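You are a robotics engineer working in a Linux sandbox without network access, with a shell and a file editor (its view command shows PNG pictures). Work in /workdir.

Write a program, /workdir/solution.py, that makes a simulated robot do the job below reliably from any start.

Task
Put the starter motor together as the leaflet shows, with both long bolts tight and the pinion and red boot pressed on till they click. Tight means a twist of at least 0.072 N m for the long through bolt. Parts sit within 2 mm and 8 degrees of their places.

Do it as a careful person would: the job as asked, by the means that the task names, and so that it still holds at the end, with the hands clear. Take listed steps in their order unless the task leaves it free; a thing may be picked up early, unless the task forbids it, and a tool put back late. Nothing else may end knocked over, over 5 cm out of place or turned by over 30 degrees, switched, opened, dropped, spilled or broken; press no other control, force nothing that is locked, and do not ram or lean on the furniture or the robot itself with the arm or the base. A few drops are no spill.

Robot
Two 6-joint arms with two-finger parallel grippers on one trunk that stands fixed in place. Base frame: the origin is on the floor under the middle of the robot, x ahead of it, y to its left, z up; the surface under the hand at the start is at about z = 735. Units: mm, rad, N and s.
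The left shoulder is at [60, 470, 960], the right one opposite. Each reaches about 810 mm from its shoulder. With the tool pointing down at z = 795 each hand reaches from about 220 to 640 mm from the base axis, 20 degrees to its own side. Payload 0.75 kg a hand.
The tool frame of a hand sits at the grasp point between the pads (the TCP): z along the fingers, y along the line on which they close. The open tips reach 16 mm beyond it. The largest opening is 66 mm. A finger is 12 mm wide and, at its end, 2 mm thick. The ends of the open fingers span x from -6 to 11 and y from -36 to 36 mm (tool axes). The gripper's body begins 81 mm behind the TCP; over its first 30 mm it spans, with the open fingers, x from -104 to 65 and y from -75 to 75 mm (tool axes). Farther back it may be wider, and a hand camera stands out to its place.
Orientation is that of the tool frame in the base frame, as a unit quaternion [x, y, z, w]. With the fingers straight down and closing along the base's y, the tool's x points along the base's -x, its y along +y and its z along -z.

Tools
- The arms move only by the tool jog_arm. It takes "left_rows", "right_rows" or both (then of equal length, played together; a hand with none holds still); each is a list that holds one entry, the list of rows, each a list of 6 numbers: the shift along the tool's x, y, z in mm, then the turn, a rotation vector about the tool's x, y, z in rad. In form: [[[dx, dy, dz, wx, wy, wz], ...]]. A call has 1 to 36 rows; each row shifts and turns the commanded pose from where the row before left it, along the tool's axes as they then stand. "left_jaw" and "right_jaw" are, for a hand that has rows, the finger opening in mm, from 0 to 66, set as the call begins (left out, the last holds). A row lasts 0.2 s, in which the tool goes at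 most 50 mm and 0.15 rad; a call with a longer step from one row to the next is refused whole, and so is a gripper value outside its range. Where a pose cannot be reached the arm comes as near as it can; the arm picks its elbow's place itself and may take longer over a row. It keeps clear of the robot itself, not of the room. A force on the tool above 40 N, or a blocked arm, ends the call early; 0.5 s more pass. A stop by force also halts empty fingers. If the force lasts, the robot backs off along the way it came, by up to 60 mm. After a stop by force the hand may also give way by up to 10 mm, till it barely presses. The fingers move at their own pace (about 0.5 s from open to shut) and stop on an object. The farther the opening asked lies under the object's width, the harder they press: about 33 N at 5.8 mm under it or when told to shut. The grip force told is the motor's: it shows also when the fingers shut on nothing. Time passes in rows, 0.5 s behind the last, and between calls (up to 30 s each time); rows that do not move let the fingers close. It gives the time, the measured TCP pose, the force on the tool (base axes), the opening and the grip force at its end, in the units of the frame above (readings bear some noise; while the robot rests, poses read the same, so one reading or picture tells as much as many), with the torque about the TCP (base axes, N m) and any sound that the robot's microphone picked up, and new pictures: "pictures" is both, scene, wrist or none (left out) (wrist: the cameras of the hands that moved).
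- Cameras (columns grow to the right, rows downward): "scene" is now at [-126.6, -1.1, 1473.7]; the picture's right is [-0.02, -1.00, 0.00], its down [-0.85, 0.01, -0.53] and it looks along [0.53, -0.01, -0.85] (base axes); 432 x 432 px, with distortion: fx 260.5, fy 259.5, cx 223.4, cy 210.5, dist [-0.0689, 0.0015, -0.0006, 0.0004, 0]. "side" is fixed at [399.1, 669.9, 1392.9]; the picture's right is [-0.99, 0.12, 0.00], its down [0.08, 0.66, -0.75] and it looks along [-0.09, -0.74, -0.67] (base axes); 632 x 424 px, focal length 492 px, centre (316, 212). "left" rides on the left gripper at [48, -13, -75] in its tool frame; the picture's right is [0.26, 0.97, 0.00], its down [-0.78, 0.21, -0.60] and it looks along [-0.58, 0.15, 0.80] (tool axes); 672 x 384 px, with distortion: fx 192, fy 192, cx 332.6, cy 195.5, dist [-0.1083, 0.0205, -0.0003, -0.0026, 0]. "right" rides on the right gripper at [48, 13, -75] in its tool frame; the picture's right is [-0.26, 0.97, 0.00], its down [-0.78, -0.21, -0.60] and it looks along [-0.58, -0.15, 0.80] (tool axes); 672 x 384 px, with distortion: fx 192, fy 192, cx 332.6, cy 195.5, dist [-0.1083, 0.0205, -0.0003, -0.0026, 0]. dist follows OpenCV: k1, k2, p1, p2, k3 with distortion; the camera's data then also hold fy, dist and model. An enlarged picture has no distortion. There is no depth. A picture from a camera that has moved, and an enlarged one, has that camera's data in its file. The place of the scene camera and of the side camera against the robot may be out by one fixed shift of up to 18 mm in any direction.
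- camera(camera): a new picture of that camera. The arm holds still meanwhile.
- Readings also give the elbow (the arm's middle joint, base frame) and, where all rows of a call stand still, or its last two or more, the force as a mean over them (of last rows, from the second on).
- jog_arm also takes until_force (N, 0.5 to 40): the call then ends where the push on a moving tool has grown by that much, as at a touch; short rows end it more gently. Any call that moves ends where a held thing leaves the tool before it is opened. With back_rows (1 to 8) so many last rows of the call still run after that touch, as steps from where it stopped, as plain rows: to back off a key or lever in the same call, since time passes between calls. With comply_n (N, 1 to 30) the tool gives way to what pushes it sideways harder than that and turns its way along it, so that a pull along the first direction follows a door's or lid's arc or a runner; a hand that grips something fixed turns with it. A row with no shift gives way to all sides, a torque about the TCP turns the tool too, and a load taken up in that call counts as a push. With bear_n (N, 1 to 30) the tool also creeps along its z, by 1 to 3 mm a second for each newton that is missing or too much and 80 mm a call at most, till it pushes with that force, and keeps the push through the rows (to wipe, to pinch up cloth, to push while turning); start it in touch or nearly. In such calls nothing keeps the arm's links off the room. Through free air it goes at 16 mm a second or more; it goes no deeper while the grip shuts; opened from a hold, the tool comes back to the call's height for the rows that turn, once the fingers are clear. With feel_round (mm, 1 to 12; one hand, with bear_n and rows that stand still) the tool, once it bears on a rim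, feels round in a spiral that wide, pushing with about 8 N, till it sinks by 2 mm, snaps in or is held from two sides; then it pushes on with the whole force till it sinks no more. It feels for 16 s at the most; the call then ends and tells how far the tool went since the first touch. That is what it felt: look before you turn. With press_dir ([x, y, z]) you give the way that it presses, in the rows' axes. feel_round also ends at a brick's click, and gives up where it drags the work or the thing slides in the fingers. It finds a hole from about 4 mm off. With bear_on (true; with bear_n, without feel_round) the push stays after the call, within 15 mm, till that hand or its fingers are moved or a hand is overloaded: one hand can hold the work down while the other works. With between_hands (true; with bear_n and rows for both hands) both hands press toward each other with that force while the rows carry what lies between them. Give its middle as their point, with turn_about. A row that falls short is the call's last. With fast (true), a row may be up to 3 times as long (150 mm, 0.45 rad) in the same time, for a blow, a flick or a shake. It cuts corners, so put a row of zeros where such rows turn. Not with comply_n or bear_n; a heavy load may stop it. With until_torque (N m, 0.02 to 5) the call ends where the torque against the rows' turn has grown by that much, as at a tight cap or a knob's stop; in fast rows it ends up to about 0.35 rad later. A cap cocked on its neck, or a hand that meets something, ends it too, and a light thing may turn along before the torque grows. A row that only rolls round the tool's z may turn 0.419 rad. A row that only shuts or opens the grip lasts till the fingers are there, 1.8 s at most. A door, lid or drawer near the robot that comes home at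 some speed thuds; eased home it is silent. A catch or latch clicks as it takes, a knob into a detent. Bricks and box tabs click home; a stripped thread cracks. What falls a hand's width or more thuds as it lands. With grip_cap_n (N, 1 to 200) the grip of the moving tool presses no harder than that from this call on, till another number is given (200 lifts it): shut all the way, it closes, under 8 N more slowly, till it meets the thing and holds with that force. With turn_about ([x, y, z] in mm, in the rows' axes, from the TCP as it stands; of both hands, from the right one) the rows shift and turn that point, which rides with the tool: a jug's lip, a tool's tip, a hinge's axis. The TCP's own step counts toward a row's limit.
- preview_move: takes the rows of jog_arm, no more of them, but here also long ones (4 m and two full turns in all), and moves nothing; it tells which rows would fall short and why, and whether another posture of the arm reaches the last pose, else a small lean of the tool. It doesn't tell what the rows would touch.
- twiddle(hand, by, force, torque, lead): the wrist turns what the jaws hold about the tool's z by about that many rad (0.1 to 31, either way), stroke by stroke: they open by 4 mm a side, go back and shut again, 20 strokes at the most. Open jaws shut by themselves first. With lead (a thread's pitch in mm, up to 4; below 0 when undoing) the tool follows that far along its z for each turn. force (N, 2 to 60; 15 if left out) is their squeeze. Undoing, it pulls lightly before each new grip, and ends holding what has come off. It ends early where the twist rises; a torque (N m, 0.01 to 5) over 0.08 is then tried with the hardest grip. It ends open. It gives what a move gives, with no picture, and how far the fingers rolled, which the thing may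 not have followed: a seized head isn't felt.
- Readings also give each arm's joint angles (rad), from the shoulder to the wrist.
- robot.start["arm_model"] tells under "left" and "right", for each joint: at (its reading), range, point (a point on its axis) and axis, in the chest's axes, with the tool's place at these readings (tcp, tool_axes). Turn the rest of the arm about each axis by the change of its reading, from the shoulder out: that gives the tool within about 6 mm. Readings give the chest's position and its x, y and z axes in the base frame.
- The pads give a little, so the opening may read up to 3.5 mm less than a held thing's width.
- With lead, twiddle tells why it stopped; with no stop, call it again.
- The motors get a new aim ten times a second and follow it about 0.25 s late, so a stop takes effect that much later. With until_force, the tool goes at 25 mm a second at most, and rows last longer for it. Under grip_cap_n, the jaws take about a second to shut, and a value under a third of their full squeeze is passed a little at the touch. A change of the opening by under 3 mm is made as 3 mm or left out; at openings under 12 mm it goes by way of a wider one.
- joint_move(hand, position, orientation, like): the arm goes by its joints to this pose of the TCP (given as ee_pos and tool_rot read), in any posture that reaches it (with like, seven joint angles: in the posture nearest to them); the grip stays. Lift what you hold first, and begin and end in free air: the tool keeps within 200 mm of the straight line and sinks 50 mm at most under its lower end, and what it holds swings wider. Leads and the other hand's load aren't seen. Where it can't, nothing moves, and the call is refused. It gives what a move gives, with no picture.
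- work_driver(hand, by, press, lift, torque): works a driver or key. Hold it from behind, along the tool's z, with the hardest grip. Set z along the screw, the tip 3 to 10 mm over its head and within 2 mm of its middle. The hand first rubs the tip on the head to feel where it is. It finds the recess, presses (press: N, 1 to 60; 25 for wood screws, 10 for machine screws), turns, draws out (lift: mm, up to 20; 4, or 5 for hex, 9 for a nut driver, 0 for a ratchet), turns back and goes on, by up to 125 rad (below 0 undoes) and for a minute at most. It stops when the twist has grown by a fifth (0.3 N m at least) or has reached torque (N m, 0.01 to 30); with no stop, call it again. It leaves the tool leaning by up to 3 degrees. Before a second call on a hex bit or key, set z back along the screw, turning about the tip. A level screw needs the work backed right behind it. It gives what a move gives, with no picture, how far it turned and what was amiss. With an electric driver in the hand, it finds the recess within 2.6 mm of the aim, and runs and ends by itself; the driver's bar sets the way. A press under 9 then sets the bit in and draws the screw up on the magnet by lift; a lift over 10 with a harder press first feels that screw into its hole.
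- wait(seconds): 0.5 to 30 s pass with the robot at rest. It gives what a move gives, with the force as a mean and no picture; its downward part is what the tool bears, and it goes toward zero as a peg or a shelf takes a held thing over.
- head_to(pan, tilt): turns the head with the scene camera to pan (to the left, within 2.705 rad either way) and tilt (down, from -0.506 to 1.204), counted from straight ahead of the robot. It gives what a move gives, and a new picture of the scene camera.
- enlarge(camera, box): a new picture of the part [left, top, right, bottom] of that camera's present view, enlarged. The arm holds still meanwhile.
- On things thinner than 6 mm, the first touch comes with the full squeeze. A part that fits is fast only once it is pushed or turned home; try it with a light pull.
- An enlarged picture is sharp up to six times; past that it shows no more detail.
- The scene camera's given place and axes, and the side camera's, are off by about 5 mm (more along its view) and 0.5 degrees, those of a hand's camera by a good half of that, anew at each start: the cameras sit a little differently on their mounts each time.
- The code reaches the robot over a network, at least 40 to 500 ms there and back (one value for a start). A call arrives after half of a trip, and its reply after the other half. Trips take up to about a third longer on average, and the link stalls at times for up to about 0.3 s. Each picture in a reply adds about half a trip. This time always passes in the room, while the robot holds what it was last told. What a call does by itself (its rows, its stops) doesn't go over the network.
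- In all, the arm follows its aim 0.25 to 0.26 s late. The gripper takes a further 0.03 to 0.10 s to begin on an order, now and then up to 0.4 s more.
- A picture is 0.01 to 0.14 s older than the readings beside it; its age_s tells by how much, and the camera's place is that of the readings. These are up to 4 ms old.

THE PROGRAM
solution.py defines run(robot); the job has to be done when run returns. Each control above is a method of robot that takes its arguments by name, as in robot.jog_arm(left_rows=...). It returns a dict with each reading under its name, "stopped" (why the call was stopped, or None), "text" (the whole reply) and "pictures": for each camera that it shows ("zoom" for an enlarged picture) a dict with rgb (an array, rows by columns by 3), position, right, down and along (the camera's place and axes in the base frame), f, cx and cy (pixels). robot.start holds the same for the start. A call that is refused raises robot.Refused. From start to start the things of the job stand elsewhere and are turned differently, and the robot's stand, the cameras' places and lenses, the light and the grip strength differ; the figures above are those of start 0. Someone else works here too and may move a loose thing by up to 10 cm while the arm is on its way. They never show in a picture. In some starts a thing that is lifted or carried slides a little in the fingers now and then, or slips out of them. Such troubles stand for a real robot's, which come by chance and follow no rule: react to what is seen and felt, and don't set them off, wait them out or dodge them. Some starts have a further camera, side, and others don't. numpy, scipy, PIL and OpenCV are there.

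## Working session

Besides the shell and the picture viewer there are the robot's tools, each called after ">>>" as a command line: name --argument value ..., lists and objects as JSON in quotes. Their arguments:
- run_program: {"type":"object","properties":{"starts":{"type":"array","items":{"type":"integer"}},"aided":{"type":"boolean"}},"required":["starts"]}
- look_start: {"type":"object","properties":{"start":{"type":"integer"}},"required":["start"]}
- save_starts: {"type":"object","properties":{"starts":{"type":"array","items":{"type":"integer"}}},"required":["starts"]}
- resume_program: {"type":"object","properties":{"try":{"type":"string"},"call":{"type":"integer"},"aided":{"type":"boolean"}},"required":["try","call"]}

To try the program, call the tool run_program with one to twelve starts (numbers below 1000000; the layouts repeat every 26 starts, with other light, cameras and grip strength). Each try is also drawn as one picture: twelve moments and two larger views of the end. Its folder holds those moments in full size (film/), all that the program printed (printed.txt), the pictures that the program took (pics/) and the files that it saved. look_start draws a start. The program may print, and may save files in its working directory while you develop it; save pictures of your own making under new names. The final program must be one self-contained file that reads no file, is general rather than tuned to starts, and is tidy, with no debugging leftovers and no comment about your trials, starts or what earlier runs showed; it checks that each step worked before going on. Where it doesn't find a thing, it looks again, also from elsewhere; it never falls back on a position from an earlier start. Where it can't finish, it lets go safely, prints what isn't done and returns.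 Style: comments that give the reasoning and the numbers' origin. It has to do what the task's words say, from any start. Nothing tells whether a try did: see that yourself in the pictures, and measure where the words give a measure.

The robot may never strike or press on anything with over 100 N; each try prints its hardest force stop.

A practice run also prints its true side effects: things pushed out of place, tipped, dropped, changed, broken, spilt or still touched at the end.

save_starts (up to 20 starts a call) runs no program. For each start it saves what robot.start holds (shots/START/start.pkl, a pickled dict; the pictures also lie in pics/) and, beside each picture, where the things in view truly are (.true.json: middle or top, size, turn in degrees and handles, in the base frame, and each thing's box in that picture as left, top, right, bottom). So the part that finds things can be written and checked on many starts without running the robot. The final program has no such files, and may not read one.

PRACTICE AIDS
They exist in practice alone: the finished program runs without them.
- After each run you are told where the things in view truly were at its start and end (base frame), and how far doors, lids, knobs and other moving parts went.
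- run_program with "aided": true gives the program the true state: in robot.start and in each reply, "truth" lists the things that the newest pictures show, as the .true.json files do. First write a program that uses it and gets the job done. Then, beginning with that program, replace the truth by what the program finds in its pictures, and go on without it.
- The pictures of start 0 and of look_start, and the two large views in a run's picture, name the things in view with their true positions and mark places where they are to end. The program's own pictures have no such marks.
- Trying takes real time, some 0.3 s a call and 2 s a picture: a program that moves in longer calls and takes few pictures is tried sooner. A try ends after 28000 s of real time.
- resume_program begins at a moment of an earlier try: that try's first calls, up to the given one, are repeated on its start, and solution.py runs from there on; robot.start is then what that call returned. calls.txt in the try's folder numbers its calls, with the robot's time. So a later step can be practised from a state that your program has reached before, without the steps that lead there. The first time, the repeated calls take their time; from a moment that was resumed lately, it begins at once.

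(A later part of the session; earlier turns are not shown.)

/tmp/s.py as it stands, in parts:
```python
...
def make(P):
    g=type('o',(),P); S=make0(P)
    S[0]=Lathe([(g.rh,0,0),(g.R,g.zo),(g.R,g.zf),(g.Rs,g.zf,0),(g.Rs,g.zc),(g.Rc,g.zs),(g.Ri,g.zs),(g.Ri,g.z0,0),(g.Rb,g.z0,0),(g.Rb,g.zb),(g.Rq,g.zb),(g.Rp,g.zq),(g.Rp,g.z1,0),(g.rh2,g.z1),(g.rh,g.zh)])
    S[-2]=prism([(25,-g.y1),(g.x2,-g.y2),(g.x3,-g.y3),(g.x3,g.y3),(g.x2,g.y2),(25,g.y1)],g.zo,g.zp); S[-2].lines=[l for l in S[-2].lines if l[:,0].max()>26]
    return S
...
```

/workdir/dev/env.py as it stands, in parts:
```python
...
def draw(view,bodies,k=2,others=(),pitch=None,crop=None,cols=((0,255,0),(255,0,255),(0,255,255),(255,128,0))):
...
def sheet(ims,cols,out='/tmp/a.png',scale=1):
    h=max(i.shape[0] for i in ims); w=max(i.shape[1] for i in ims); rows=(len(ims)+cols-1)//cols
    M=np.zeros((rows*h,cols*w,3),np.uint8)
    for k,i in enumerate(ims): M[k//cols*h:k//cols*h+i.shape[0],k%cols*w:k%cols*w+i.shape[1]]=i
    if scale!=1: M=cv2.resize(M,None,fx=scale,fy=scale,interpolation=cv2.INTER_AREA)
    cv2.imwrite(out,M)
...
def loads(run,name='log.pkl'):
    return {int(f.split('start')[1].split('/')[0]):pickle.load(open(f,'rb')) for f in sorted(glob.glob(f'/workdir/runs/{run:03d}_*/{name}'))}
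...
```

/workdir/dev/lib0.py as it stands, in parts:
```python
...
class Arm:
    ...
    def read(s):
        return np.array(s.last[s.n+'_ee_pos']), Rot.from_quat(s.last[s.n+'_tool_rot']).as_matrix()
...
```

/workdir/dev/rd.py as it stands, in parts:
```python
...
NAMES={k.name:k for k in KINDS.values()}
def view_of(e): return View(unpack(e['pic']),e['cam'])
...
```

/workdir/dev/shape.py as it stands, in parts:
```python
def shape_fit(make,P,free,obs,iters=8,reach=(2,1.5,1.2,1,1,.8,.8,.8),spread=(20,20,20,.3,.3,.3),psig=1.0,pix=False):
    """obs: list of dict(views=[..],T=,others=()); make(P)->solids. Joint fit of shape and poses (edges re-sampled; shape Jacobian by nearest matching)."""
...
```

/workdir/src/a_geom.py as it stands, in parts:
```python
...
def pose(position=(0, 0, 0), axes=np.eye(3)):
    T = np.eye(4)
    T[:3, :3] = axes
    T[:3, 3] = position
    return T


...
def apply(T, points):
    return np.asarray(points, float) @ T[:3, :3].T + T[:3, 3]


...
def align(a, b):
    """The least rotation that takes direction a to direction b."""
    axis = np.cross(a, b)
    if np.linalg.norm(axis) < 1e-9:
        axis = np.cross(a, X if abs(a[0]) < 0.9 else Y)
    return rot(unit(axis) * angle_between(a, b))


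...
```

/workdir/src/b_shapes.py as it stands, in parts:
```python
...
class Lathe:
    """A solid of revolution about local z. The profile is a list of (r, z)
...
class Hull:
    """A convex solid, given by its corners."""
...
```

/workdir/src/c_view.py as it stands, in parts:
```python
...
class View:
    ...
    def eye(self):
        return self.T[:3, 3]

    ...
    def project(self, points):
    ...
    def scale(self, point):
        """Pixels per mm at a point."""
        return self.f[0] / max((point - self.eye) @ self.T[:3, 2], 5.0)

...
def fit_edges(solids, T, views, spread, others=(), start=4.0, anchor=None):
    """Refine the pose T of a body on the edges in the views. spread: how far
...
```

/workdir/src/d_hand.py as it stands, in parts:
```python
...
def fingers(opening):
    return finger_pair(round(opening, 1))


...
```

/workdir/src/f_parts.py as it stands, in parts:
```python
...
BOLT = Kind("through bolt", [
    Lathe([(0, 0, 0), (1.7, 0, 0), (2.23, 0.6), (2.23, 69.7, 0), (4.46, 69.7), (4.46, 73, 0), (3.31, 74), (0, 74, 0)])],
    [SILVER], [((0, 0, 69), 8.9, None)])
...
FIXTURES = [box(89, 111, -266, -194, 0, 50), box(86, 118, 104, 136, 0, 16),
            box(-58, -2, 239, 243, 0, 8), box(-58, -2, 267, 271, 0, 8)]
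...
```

```bash
cd /workdir && cat > dev/scale.py <<'E'
exec(open('/workdir/dev/rd.py').read().split("if __name__")[0])
D=loads(21); R={}
for s,d in D.items():
    G={}
    for e in d['log']:
        if e['tag']=='note' and e['what']=='view': G.setdefault(e['idx'],[]).append(e)
    for i,es in G.items():
        k=NAMES[es[0]['kind']]
        if len(es)<2: continue
        # fitted centres = c + s*(los*dist): solve c, s
        A=[];b=[]
        for e in es:
            c=apply(e['T'],k.middle if k is not BOLT else Z*70); los=c-e['cam'][:3,3]
            A.append(np.c_[np.eye(3),los]); b.append(c)
        A=np.vstack(A); b=np.hstack(b); x=np.linalg.lstsq(A,b,rcond=None)[0]; res=(A@x-b)
        mid=k.middle[2] if k is not BOLT else 70
        foot=np.mean([e['T'][2,3] for e in es])
        R.setdefault(k.name,[]).append((s,len(es),x[3]*100,res.std(),foot,x[2]-mid,np.mean([e['share'] for e in es]),es[0]['T'][2,2],np.mean([(e['cam'][2,3]-e['T'][2,3]-mid) for e in es])))
for n,r in R.items():
    print(n)
    for v in r: print('   s%d n%d scale%%=%.2f res=%.2f foot=%.1f tri=%.1f share=%.2f up=%.2f dz=%.0f'%v)
E
python3 dev/scale.py; for s in 1 3 5 8 9 13; do python3 dev/rd.py 21 $s | grep locate | awk '{printf "%s:%s ", $4,$5}'; echo; done
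```

```text
through bolt
   s1 n3 scale%=-4.33 res=1.51 foot=753.6 tri=749.1 share=0.34 up=1.00 dz=104
   s1 n3 scale%=-4.31 res=0.93 foot=750.7 tri=746.1 share=0.43 up=1.00 dz=106
   s13 n3 scale%=-3.29 res=0.20 foot=748.6 tri=745.5 share=0.40 up=1.00 dz=96
   s13 n3 scale%=-4.42 res=0.33 foot=749.5 tri=745.3 share=0.39 up=1.00 dz=97
   s3 n3 scale%=-3.54 res=0.71 foot=749.4 tri=745.8 share=0.45 up=1.00 dz=97
   s3 n3 scale%=-3.07 res=0.43 foot=748.8 tri=745.8 share=0.44 up=1.00 dz=98
   s5 n3 scale%=-3.32 res=0.81 foot=750.6 tri=747.2 share=0.43 up=1.00 dz=100
   s5 n3 scale%=-2.63 res=0.85 foot=749.6 tri=746.9 share=0.45 up=1.00 dz=102
   s8 n3 scale%=-2.15 res=0.75 foot=747.4 tri=745.1 share=0.46 up=1.00 dz=108
   s8 n3 scale%=-2.34 res=0.48 foot=747.8 tri=745.2 share=0.44 up=1.00 dz=107
   s9 n3 scale%=-1.73 res=1.73 foot=749.3 tri=747.6 share=0.46 up=1.00 dz=97
   s9 n3 scale%=-1.92 res=0.48 foot=749.2 tri=747.3 share=0.49 up=1.00 dz=97
nose cover
   s1 n3 scale%=-2.94 res=1.26 foot=745.0 tri=741.7 share=0.03 up=1.00 dz=114
   s13 n3 scale%=-0.49 res=0.12 foot=745.3 tri=744.8 share=0.54 up=1.00 dz=103
   s3 n3 scale%=-0.25 res=0.10 foot=745.6 tri=745.4 share=0.56 up=1.00 dz=106
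   s5 n3 scale%=-0.53 res=0.10 foot=744.6 tri=744.1 share=0.55 up=1.00 dz=107
   s8 n3 scale%=-0.65 res=0.18 foot=745.1 tri=744.3 share=0.53 up=1.00 dz=112
   s9 n3 scale%=-0.56 res=0.06 foot=745.9 tri=745.3 share=0.55 up=1.00 dz=103
boot
   s1 n2 scale%=0.24 res=1.28 foot=759.6 tri=752.7 share=0.27 up=0.23 dz=106
   s13 n2 scale%=-0.76 res=0.25 foot=752.2 tri=742.7 share=0.56 up=0.03 dz=93
   s3 n3 scale%=-0.04 res=0.19 foot=752.0 tri=743.2 share=0.59 up=0.02 dz=92
   s8 n3 scale%=-0.42 res=0.43 foot=743.2 tri=734.0 share=0.54 up=-0.00 dz=66
   s9 n3 scale%=-0.09 res=0.24 foot=751.9 tri=742.8 share=0.56 up=-0.01 dz=91
shim
   s1 n3 scale%=-0.32 res=0.10 foot=753.2 tri=752.9 share=0.65 up=1.00 dz=105
   s13 n3 scale%=-0.68 res=0.10 foot=752.9 tri=752.3 share=0.70 up=1.00 dz=94
   s3 n3 scale%=-0.25 res=0.20 foot=753.3 tri=753.1 share=0.70 up=1.00 dz=97
   s5 n3 scale%=-0.44 res=0.05 foot=752.2 tri=751.8 share=0.71 up=1.00 dz=98
   s8 n3 scale%=-0.32 res=0.13 foot=753.0 tri=752.7 share=0.68 up=1.00 dz=102
   s9 n3 scale%=-0.38 res=0.18 foot=753.2 tri=752.9 share=0.69 up=1.00 dz=93
pinion
   s1 n3 scale%=-1.39 res=0.07 foot=746.4 tri=744.9 share=0.51 up=1.00 dz=108
   s13 n3 scale%=-2.12 res=0.05 foot=746.5 tri=744.4 share=0.54 up=1.00 dz=99
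   s3 n3 scale%=-1.86 res=0.13 foot=746.2 tri=744.3 share=0.56 up=1.00 dz=100
   s5 n3 scale%=-1.48 res=0.20 foot=747.2 tri=745.7 share=0.55 up=1.00 dz=102
   s8 n3 scale%=-1.42 res=0.09 foot=745.6 tri=744.2 share=0.56 up=1.00 dz=96
   s9 n3 scale%=-1.93 res=0.13 foot=743.5 tri=740.4 share=0.53 up=0.73 dz=79
end bracket
   s1 n3 scale%=0.04 res=0.13 foot=744.9 tri=745.0 share=0.55 up=1.00 dz=113
   s13 n3 scale%=-0.36 res=0.07 foot=744.9 tri=744.6 share=0.60 up=1.00 dz=103
   s3 n3 scale%=0.20 res=0.18 foot=745.1 tri=745.3 share=0.62 up=1.00 dz=105
   s5 n3 scale%=0.04 res=0.19 foot=744.9 tri=744.9 share=0.62 up=1.00 dz=105
   s8 n3 scale%=-0.13 res=0.12 foot=745.0 tri=744.8 share=0.61 up=1.00 dz=101
   s9 n3 scale%=-0.23 res=0.07 foot=745.2 tri=745.0 share=0.60 up=1.00 dz=99
brush
   s1 n3 scale%=-0.94 res=0.38 foot=745.4 tri=744.4 share=0.59 up=1.00 dz=108
   s1 n2 scale%=-0.42 res=0.37 foot=745.1 tri=744.8 share=0.58 up=1.00 dz=94
   s13 n3 scale%=-0.57 res=0.49 foot=745.5 tri=745.0 share=0.62 up=1.00 dz=91
   s13 n3 scale%=-0.95 res=0.50 foot=744.1 tri=743.2 share=0.56 up=1.00 dz=87
   s3 n2 scale%=-1.54 res=0.27 foot=746.2 tri=744.6 share=0.55 up=1.00 dz=99
   s3 n3 scale%=-1.39 res=0.28 foot=734.9 tri=733.4 share=0.55 up=1.00 dz=106
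   s5 n3 scale%=-0.96 res=0.29 foot=745.8 tri=744.8 share=0.57 up=1.00 dz=102
   s5 n3 scale%=-0.81 res=0.48 foot=744.7 tri=743.9 share=0.59 up=1.00 dz=99
   s8 n3 scale%=-1.25 res=0.65 foot=734.7 tri=733.7 share=0.52 up=1.00 dz=76
   s8 n3 scale%=-0.51 res=0.67 foot=734.6 tri=734.2 share=0.53 up=1.00 dz=77
bearing
   s1 n3 scale%=1.10 res=0.05 foot=751.7 tri=752.9 share=0.67 up=1.00 dz=105
   s13 n3 scale%=0.55 res=0.09 foot=751.8 tri=752.3 share=0.66 up=1.00 dz=91
   s3 n3 scale%=0.74 res=0.08 foot=751.9 tri=752.6 share=0.67 up=1.00 dz=96
   s5 n3 scale%=0.80 res=0.11 foot=751.7 tri=752.5 share=0.66 up=1.00 dz=99
   s8 n3 scale%=0.62 res=0.29 foot=752.2 tri=752.8 share=0.68 up=1.00 dz=106
   s9 n3 scale%=0.92 res=0.11 foot=752.0 tri=752.9 share=0.67 up=1.00 dz=98
brush holder
   s1 n3 scale%=0.97 res=0.14 foot=751.8 tri=752.8 share=0.59 up=1.00 dz=102
   s13 n2 scale%=1.02 res=0.19 foot=751.5 tri=752.6 share=0.61 up=1.00 dz=103
   s3 n3 scale%=0.88 res=0.11 foot=751.7 tri=752.6 share=0.60 up=1.00 dz=103
   s5 n3 scale%=1.30 res=0.10 foot=751.2 tri=752.5 share=0.60 up=1.00 dz=100
   s8 n3 scale%=0.96 res=0.22 foot=752.1 tri=753.1 share=0.61 up=1.00 dz=107
   s9 n3 scale%=1.24 res=0.16 foot=751.4 tri=752.6 share=0.61 up=1.00 dz=99
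housing
   s1 n3 scale%=-0.25 res=0.22 foot=745.0 tri=744.7 share=0.53 up=1.00 dz=120
   s13 n3 scale%=-0.41 res=0.29 foot=743.5 tri=743.0 share=0.54 up=1.00 dz=121
   s3 n3 scale%=-0.64 res=0.25 foot=743.9 tri=743.1 share=0.55 up=1.00 dz=127
   s5 n3 scale%=-0.33 res=0.28 foot=733.7 tri=733.3 share=0.52 up=1.00 dz=126
   s8 n3 scale%=-0.35 res=0.29 foot=736.3 tri=735.8 share=0.55 up=1.00 dz=131
   s9 n3 scale%=0.16 res=0.09 foot=741.9 tri=740.6 share=0.58 up=0.95 dz=123
seal ring
   s1 n3 scale%=-0.01 res=0.11 foot=752.7 tri=752.7 share=0.67 up=1.00 dz=98
   s13 n3 scale%=0.55 res=0.10 foot=752.1 tri=752.7 share=0.65 up=1.00 dz=100
   s5 n3 scale%=0.46 res=0.12 foot=751.6 tri=752.1 share=0.67 up=1.00 dz=99
   s8 n3 scale%=0.23 res=0.18 foot=753.4 tri=753.6 share=0.66 up=1.00 dz=107
   s9 n3 scale%=0.68 res=0.06 foot=751.7 tri=752.3 share=0.66 up=1.00 dz=98
armature
   s1 n3 scale%=0.28 res=0.41 foot=743.9 tri=744.3 share=0.47 up=1.00 dz=148
   s13 n3 scale%=-0.34 res=0.25 foot=747.5 tri=747.1 share=0.54 up=1.00 dz=112
   s3 n3 scale%=1.14 res=0.14 foot=731.7 tri=733.4 share=0.52 up=1.00 dz=149
   s5 n3 scale%=0.51 res=0.44 foot=743.2 tri=743.9 share=0.51 up=1.00 dz=138
   s8 n3 scale%=0.36 res=0.33 foot=763.5 tri=713.3 share=0.45 up=-0.00 dz=70
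   s9 n3 scale%=0.76 res=0.73 foot=731.9 tri=733.0 share=0.50 up=1.00 dz=145
bolt:0.37 bolt:0.37 bolt:0.40 bolt:0.39 cover:0.50 boot:0.43 shim:0.64 pinio:0.55 brush:0.58 beari:0.65 holde:0.57 brush:0.54 housi:0.54 ring:0.67 armat:0.53 
bolt:0.41 bolt:0.43 cover:0.58 brush:0.68 shim:0.64 pinio:0.59 boot:0.61 beari:0.70 holde:0.59 ring:0.70 housi:0.61 brush:0.53 armat:0.54 
bolt:0.40 bolt:0.42 cover:0.58 boot:0.56 shim:0.66 brush:0.53 pinio:0.59 beari:0.67 armat:0.50 holde:0.58 brush:0.69 ring:0.68 housi:0.56 
bolt:0.40 bolt:0.42 cover:0.57 shim:0.60 pinio:0.57 brush:0.52 boot:0.55 beari:0.69 holde:0.58 armat:0.49 ring:0.67 brush:0.31 brush:0.51 housi:0.56 
bolt:0.40 bolt:0.48 cover:0.56 shim:0.64 boot:0.56 brush:0.70 beari:0.67 housi:0.59 pinio:0.21 pinio:0.34 pinio:0.53 holde:0.59 brush:0.69 ring:0.69 armat:0.56 
bolt:0.48 bolt:0.35 bolt:0.48 cover:0.58 boot:0.54 shim:0.61 pinio:0.57 brush:0.65 beari:0.70 armat:0.56 holde:0.58 brush:0.65 housi:0.59 ring:0.68 
```

```bash
cd /workdir && rm -f /tmp/a.png && cat > /tmp/v.py <<'E'
exec(open('/workdir/dev/rd.py').read().split("if __name__")[0])
D=loads(21)
ims=[]
def crop(e,pt,size,over=False):
    v=view_of(e); c=v.project(apply(e['T'],pt)); k=3
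    im=draw(v,[(NAMES[e['kind']].solids,e['T'])] if over else [],k)
    im=np.clip((im/255.)**.7*255,0,255).astype(np.uint8)
    return cv2.getRectSubPix(im,size,tuple(map(float,c*k)))
es=[e for s in (3,9) for e in D[s]['log'] if e['tag']=='note' and e['what']=='view' and e['kind']=='through bolt']
ims+=[crop(e,Z*66,(370,420),i%2) for i,e in enumerate(es[:2]+es[7:9])]
es=[e for s in (3,13) for e in D[s]['log'] if e['tag']=='note' and e['what']=='view' and e['kind']=='brush']
ims+=[crop(e,Z*6,(370,420),i%2) for i,e in enumerate(es[:4]+es[6:10])]
sheet(ims,4)
E
python3 /tmp/v.py
```

```text
(no output)
```

View /tmp/a.png

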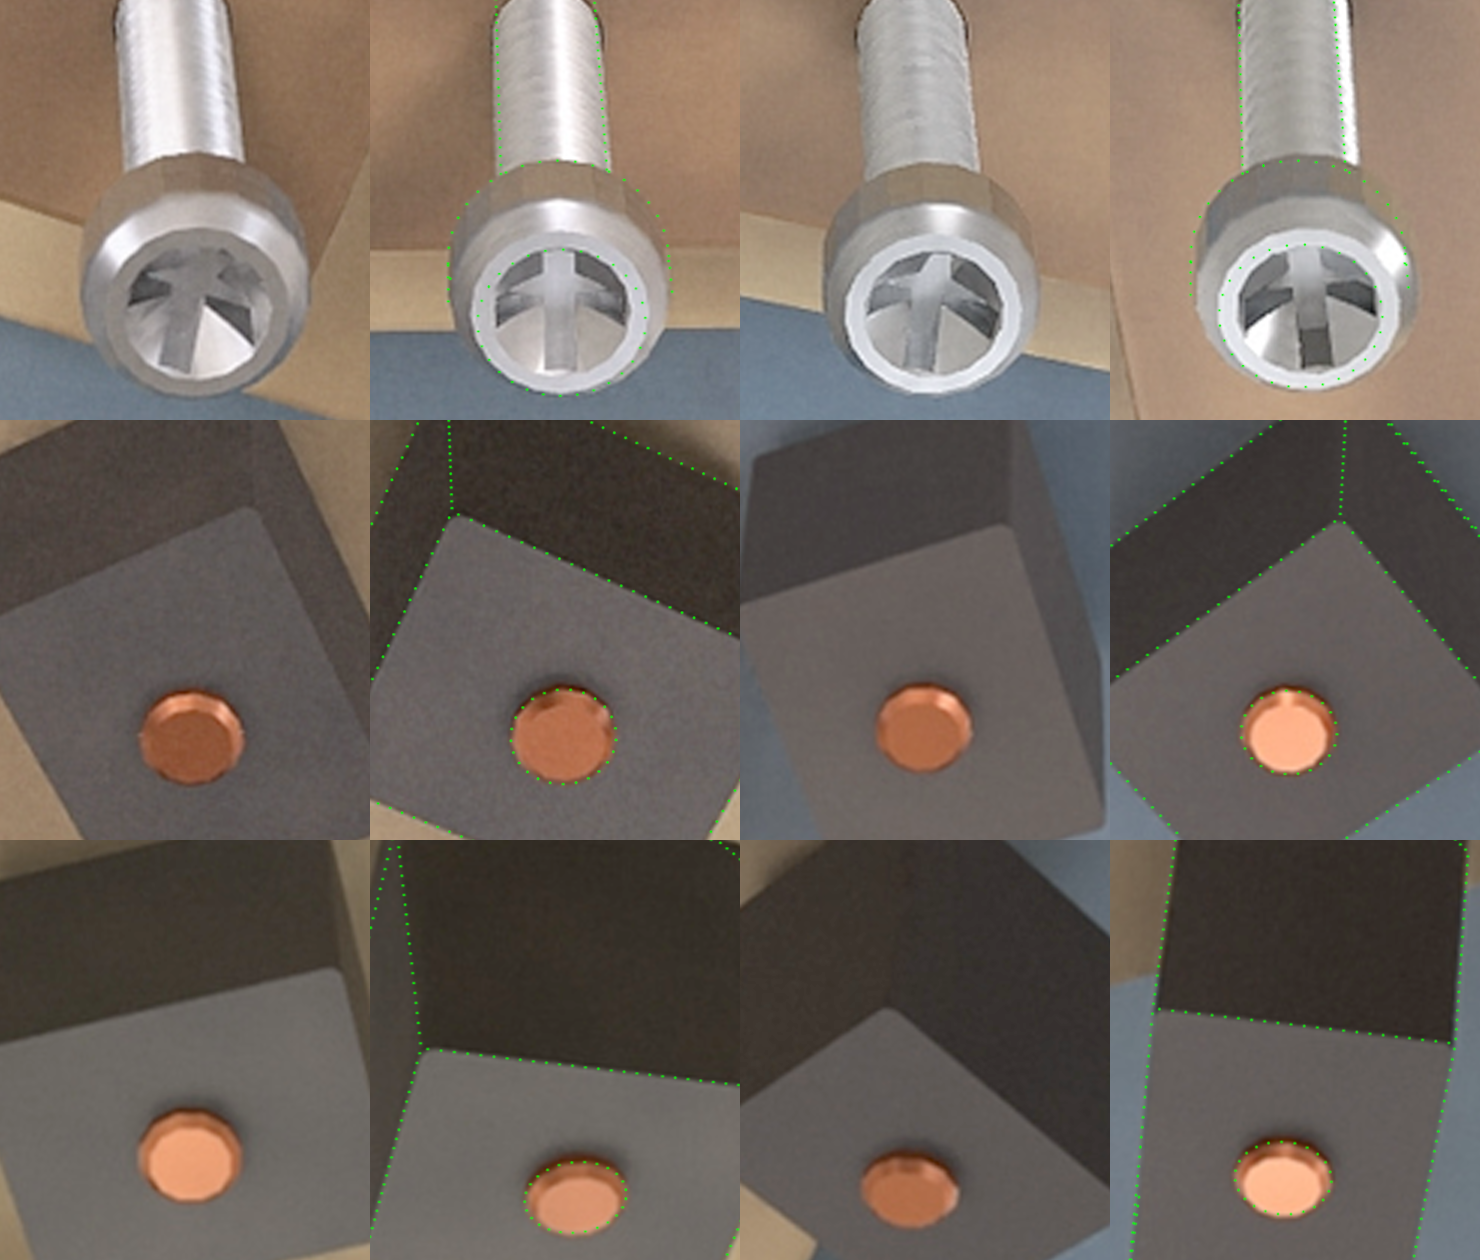

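```bash
cd /workdir && rm -f /tmp/a.png && cat > dev/refine.py <<'E'
exec(open('/workdir/dev/rd.py').read().split("if __name__")[0]); exec(open('/workdir/dev/shape.py').read())
D=loads(21)
def groups(name,ok=lambda s,es:True):
    out=[]
    for s,d in D.items():
        G={}
        for e in d['log']:
            if e['tag']=='note' and e['what']=='view' and e['kind']==name: G.setdefault(e['idx'],[]).append(e)
        for es in G.values():
            if len(es)<3 or not ok(s,es): continue
            g=[]
            for e in es:
                v=view_of(e); hand=(fingers(66),e['tool'])
                g.append(dict(views=[v],T=e['T'].copy(),others=[hand,(FIXTURES,e['board'])],s=s))
            out.append(g)
    return out
def tri(g,pt,move):
    A=[];b=[]
    for o in g:
        c=apply(o['T'],pt); A.append(np.c_[np.eye(3),c-o['views'][0].eye]); b.append(c)
    A=np.vstack(A); b=np.hstack(b); x=np.linalg.lstsq(A,b,rcond=None)[0]
    for o in g:
        o['anchor']=pose(x[:3],o['T'][:3,:3])@pose(-pt); o['spread']=(.15,.15,.15,.004,.004,.05)
        if move: o['T']=pose(-x[3]*(apply(o['T'],pt)-o['views'][0].eye))@o['T']
    return x[3]*100,(A@x-b).std(),x[2]-pt[2]
def refine(name,make,P,free,pt,ok=lambda s,es:True,rounds=3,level=True):
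    G=groups(name,ok); obs=[o for g in G for o in g]
    for r in range(rounds):
        st=np.array([tri(g,pt,r==0) for g in G]); print(name,'scale %.2f sd %.2f res %.2f'%(st[:,0].mean(),st[:,0].std(),st[:,1].mean()),st[:,2].round(1))
        if level:
            for o in obs: o['anchor']=pose(apply(o['anchor'],pt),align(o['anchor'][:3,2],Z)@o['anchor'][:3,:3])@pose(-pt)
        P=shape_fit(make,P,free,obs,iters=4,reach=(3,2,1.5,1) if r==0 else (1.5,1,1,.8))
    S=make(P)
    for o in obs:
        f=fit_edges(S,o['T'],o['views'],[3,3,3,.01,.01,.05],o['others'],4); o['T']=f.T; o['share']=f.share
    st=np.array([tri(g,pt,False) for g in G]); print(name,'FINAL scale %.2f sd %.2f res %.2f'%(st[:,0].mean(),st[:,0].std(),st[:,1].mean()),st[:,2].round(1),np.mean([o['share'] for o in obs]))
    return P,obs
def crops(obs,S,pt,size=(370,420),k=2):
    ims=[]
    for o in obs:
        v=o['views'][0]; im=draw(v,[(S,o['T'])],k,others=o['others']); im=np.clip((im/255.)**.7*255,0,255).astype(np.uint8)
        ims.append(cv2.getRectSubPix(im,size,tuple(map(float,v.project(apply(o['T'],pt))*k))))
    return ims
E
cat > /tmp/v.py <<'E'
exec(open('/workdir/dev/refine.py').read())
def bolt(P): return [Lathe([(0,0,0),(1.7,0,0),(P['rs'],.6),(P['rs'],P['z0'],0),(P['rh'],P['z0']),(P['rh'],P['z1']),(P['rt'],74),(P['rr'],74),(0,71,0)])]
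P,obs=refine('through bolt',bolt,dict(rs=2.45,z0=69.8,rh=4.6,z1=72.9,rt=3.6,rr=2.8),['rs','z0','rh','z1','rt','rr'],Z*72,lambda s,es:s!=1)
ims=crops(obs[::7][:4],bolt(P),Z*68,k=3)
def brush(P): return [Hull([(x*(P['a']-t),y*(P['b']-t),z) for x in(-1,1) for y in(-1,1) for t,z in((P['t'],0),(0,P['zt']),(0,P['h']))]),Lathe([(0,P['h'],0),(P['r'],P['h'],0),(P['r'],P['hd']),(0,P['hd'],0)])]
P,obs=refine('brush',brush,dict(a=6.05,b=5,t=.85,zt=2.2,h=11.6,r=1.64,hd=12.2),['a','b','t','zt','r','hd'],Z*9)
ims+=crops(obs[::5][:4],brush(P),Z*6,k=1.5)
sheet(ims,4)
E
time python3 /tmp/v.py
```

```text
through bolt scale -2.77 sd 0.80 res 0.67 [745.6 745.4 746.  745.9 747.3 747.  745.2 745.3 747.7 747.4]
share 0.674 rs=2.52(0.01), z0=69.75(0.03), rh=4.43(0.01), z1=72.79(0.02), rt=3.61(0.01), rr=2.84(0.01)
through bolt scale -0.59 sd 0.16 res 0.12 [745.2 745.  745.5 745.4 746.6 746.2 744.4 744.7 746.7 746.8]
share 0.658 rs=2.54(0.01), z0=69.79(0.03), rh=4.46(0.01), z1=72.84(0.02), rt=3.63(0.01), rr=2.86(0.01)
through bolt scale -0.01 sd 0.03 res 0.11 [745.2 745.  745.5 745.4 746.6 746.1 744.4 744.7 746.7 746.8]
share 0.658 rs=2.54(0.01), z0=69.79(0.03), rh=4.47(0.01), z1=72.84(0.02), rt=3.63(0.01), rr=2.86(0.01)
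through bolt FINAL scale -0.00 sd 0.29 res 0.19 [745.2 745.  745.4 745.4 746.6 746.2 744.4 744.7 746.8 746.8] 0.6608830791091115
brush scale -0.82 sd 0.26 res 0.46 [744.5 745.  743.3 733.6 745.  744.  733.8 734.2]
share 0.659 a=5.97(0.00), b=4.87(0.00), t=0.45(0.01), zt=1.12(0.03), r=1.64(0.01), hd=12.27(0.01)
brush scale 0.00 sd 0.11 res 0.13 [744.7 745.  743.5 733.6 745.  744.1 733.8 734. ]
share 0.632 a=5.97(0.00), b=4.87(0.00), t=0.45(0.01), zt=1.11(0.03), r=1.64(0.01), hd=12.29(0.02)
brush scale -0.02 sd 0.06 res 0.11 [744.7 744.9 743.5 733.6 745.  744.1 733.8 734. ]
share 0.631 a=5.97(0.00), b=4.87(0.00), t=0.45(0.01), zt=1.11(0.03), r=1.63(0.01), hd=12.29(0.02)
brush FINAL scale 0.00 sd 0.29 res 0.22 [744.7 745.  743.5 733.6 745.  744.1 733.7 734. ] 0.6403157203524807
real	0m8.763s
user	0m8.282s
sys	0m0.647s
```

View /tmp/a.png

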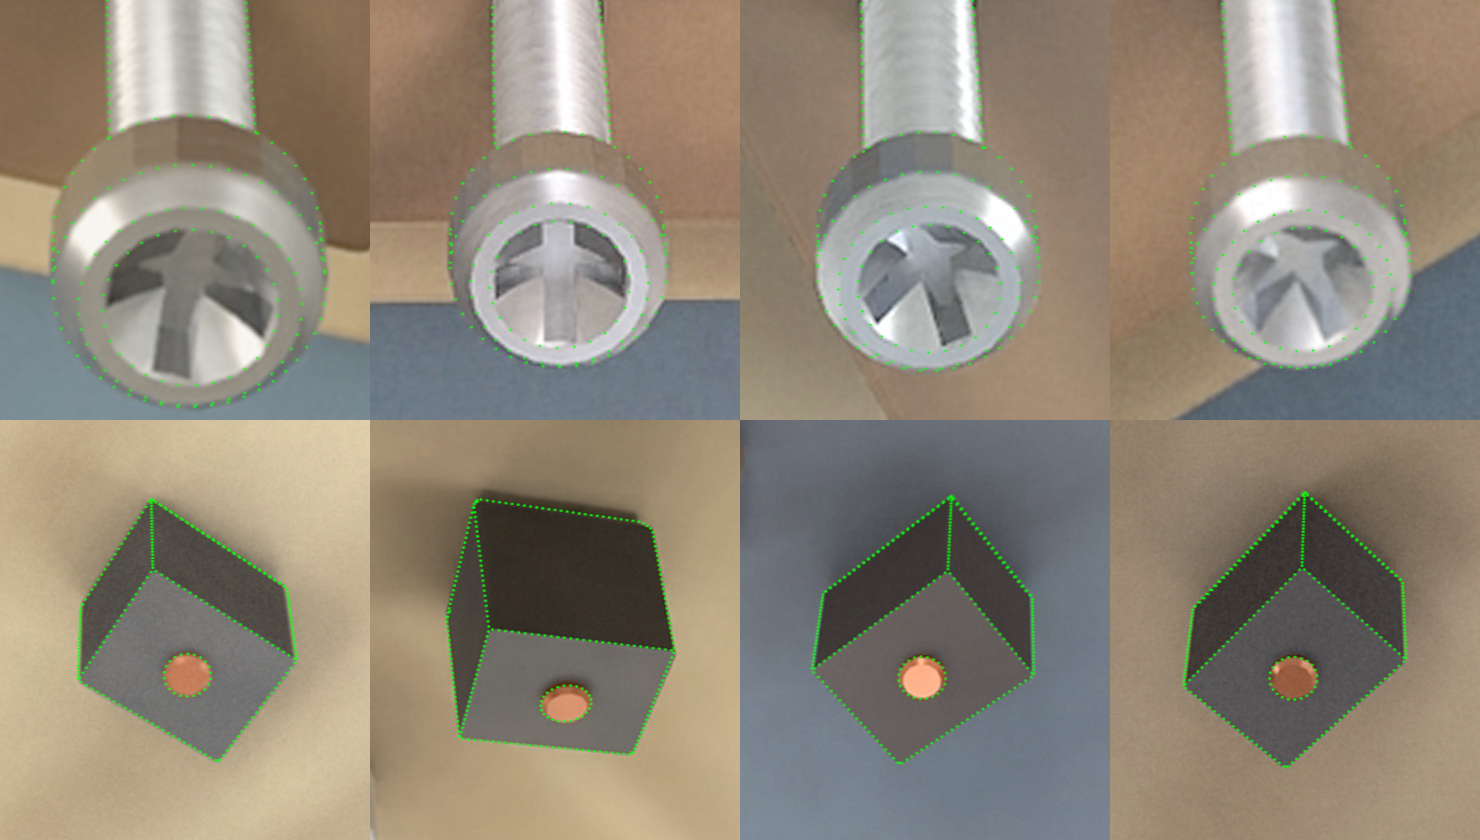

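```bash
cd /workdir && rm -f /tmp/a.png && cat > /tmp/v.py <<'E'
exec(open('/workdir/dev/refine.py').read())
def crop(e,size=(490,420),k=2.2):
    v=view_of(e); c=v.project(apply(e['T'],Z*5)); k=k*9/v.scale(e['T'][:3,3])
    im=draw(v,[],k); im=np.clip((im/255.)**.55*255,0,255).astype(np.uint8)
    return cv2.getRectSubPix(im,size,tuple(map(float,c*k)))
E=loads(20)
es=[e for s,ns in ((4,(174,176,189)),(2,(135,137,151))) for e in E[s]['log'] if e['tag']=='note' and e['what']=='hold' and e['n'] in ns]
es+=[e for e in D[8]['log'] if e['tag']=='note' and e['what']=='view' and e['kind']=='brush'][3:]
sheet([crop(e) for e in es],3)
E
time python3 /tmp/v.py
```

```text
real	0m0.935s
user	0m0.904s
sys	0m0.208s
```

View /tmp/a.png

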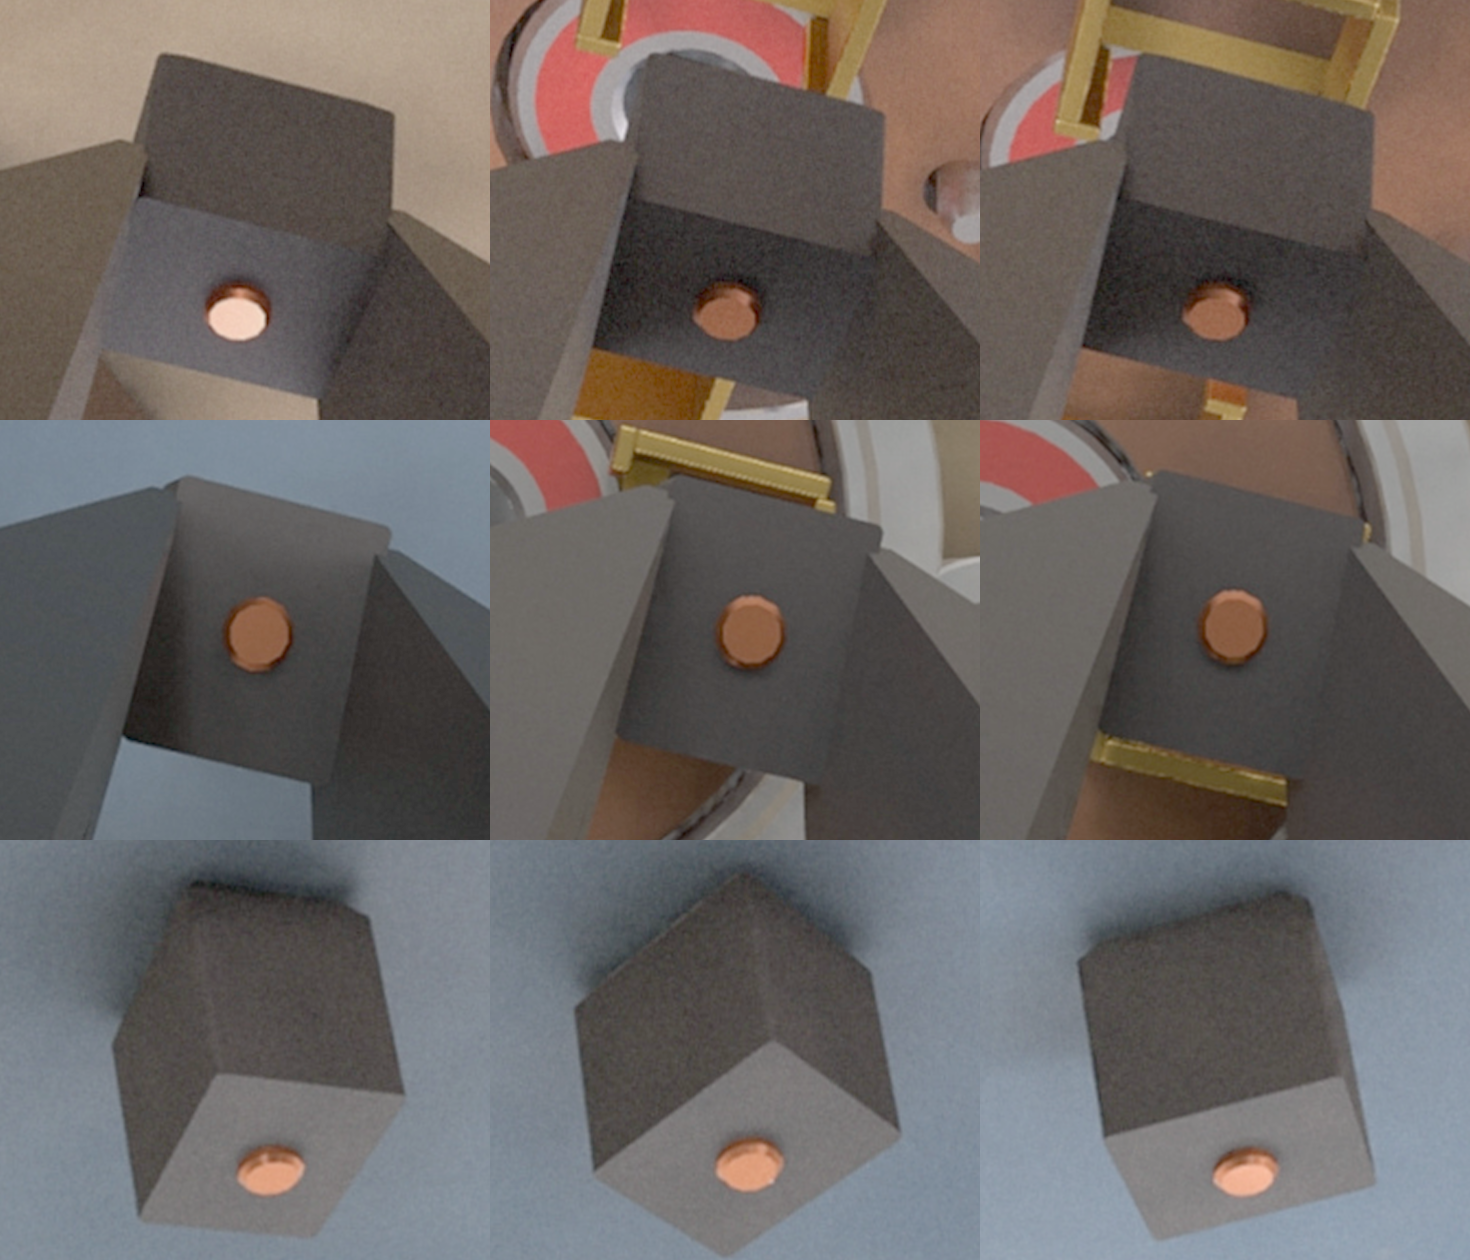

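```bash
cd /workdir && rm -f /tmp/a.png && cat > /tmp/v.py <<'E'
exec(open('/workdir/dev/refine.py').read())
def brush(P): return [Hull([(x*(P['a']-t),y*(P['b']-t),z) for x in(-1,1) for y in(-1,1) for t,z in((P['t'],P['z0']),(0,P['zt']),(0,11.6))]),Lathe([(0,11.6,0),(P['r'],11.6,0),(P['r'],P['hd']),(0,P['hd'],0)])]
P,obs=refine('brush',brush,dict(a=5.97,b=4.87,t=.9,zt=1.2,z0=.3,r=1.64,hd=12.2),['a','b','t','zt','z0','r','hd'],Z*9)
ims=crops([o for o in obs if o['s']==8],brush(P),Z*6,k=1.8)
def arm(P): 
    g=P.get
    return [Lathe([(0,0,0),(3.2,0,0),(g('rs'),.8),(g('rs'),g('z1'),0),(g('rc'),g('z1')),(g('rc'),25,0),(g('rw'),27.5,0),(g('rw'),g('z2'),0),(g('R'),g('z2')),(g('R'),g('z3')),(g('rw'),g('z3'),0),(g('rw'),g('z4')),(g('rk'),62,0),(g('rk'),g('z5')),(g('rs'),g('z5'),0),(g('rs'),g('z6')),(g('rt'),g('z6'),0),(g('rt'),g('z7')),(g('re'),100),(0,100,0)])]
P,obs=refine('armature',arm,dict(rs=3.88,z1=14.65,rc=8,rw=15.3,z2=30.5,R=17.45,z3=54.7,z4=58,rk=6.06,z5=64.7,z6=88,rt=3.1,z7=99,re=2.1),'rs z1 rc rw z2 R z3 z4 rk z5 z6 rt z7 re'.split(),Z*60,lambda s,es:s!=8,level=False)
ims+=crops(obs[::3],arm(P),Z*60,k=1,size=(370,420))
sheet(ims,4)
E
time python3 /tmp/v.py
```

```text
brush scale -0.82 sd 0.26 res 0.46 [744.5 745.  743.3 733.6 745.  744.  733.8 734.2]
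share 0.648 a=5.97(0.00), b=4.87(0.00), t=2.53(0.17), zt=0.95(0.02), z0=-1.50(0.15), r=1.64(0.01), hd=12.28(0.01)
brush scale 0.00 sd 0.10 res 0.12 [744.8 744.9 743.5 733.6 745.  744.1 733.8 734. ]
share 0.625 a=5.97(0.00), b=4.87(0.00), t=3.45(0.37), zt=0.97(0.02), z0=-2.43(0.33), r=1.63(0.01), hd=12.29(0.02)
brush scale -0.03 sd 0.05 res 0.11 [744.8 744.9 743.5 733.6 745.  744.1 733.8 734. ]
share 0.625 a=5.97(0.00), b=4.87(0.00), t=3.18(0.32), zt=0.97(0.02), z0=-2.28(0.29), r=1.64(0.01), hd=12.29(0.02)
brush FINAL scale -0.08 sd 0.15 res 0.18 [744.8 745.  743.5 733.6 744.9 744.1 733.7 734. ] 0.628442989157567
armature scale 0.82 sd 0.55 res 0.40 [744.8 747.4 733.9 744.2 733.5]
share 0.546 rs=3.80(0.01), z1=14.64(0.87), rc=8.16(0.49), rw=15.15(0.01), z2=31.18(0.08), R=17.35(0.01), z3=55.51(0.06), z4=58.94(0.06), rk=5.96(0.01), z5=64.80(0.07), z6=88.17(0.07), rt=3.07(0.01), z7=99.16(0.08), re=2.25(0.02)
armature scale -0.46 sd 0.19 res 0.12 [744.1 746.7 733.4 743.5 732.8]
share 0.507 rs=3.83(0.01), z1=14.60(0.88), rc=8.24(0.49), rw=15.11(0.01), z2=31.01(0.08), R=17.38(0.01), z3=55.57(0.06), z4=58.95(0.06), rk=5.99(0.02), z5=64.89(0.07), z6=88.50(0.07), rt=3.11(0.01), z7=98.68(0.07), re=2.28(0.02)
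armature scale -0.07 sd 0.13 res 0.11 [744.1 746.6 733.3 743.5 732.8]
share 0.511 rs=3.83(0.01), z1=14.57(0.88), rc=8.32(0.49), rw=15.07(0.01), z2=30.92(0.08), R=17.37(0.01), z3=55.56(0.06), z4=58.88(0.06), rk=6.00(0.02), z5=64.92(0.07), z6=88.61(0.07), rt=3.12(0.01), z7=98.61(0.07), re=2.29(0.02)
armature FINAL scale -0.08 sd 0.54 res 0.26 [744.1 746.8 733.1 743.5 732.5] 0.5224174074742839
real	0m9.937s
user	0m9.682s
sys	0m0.396s
```

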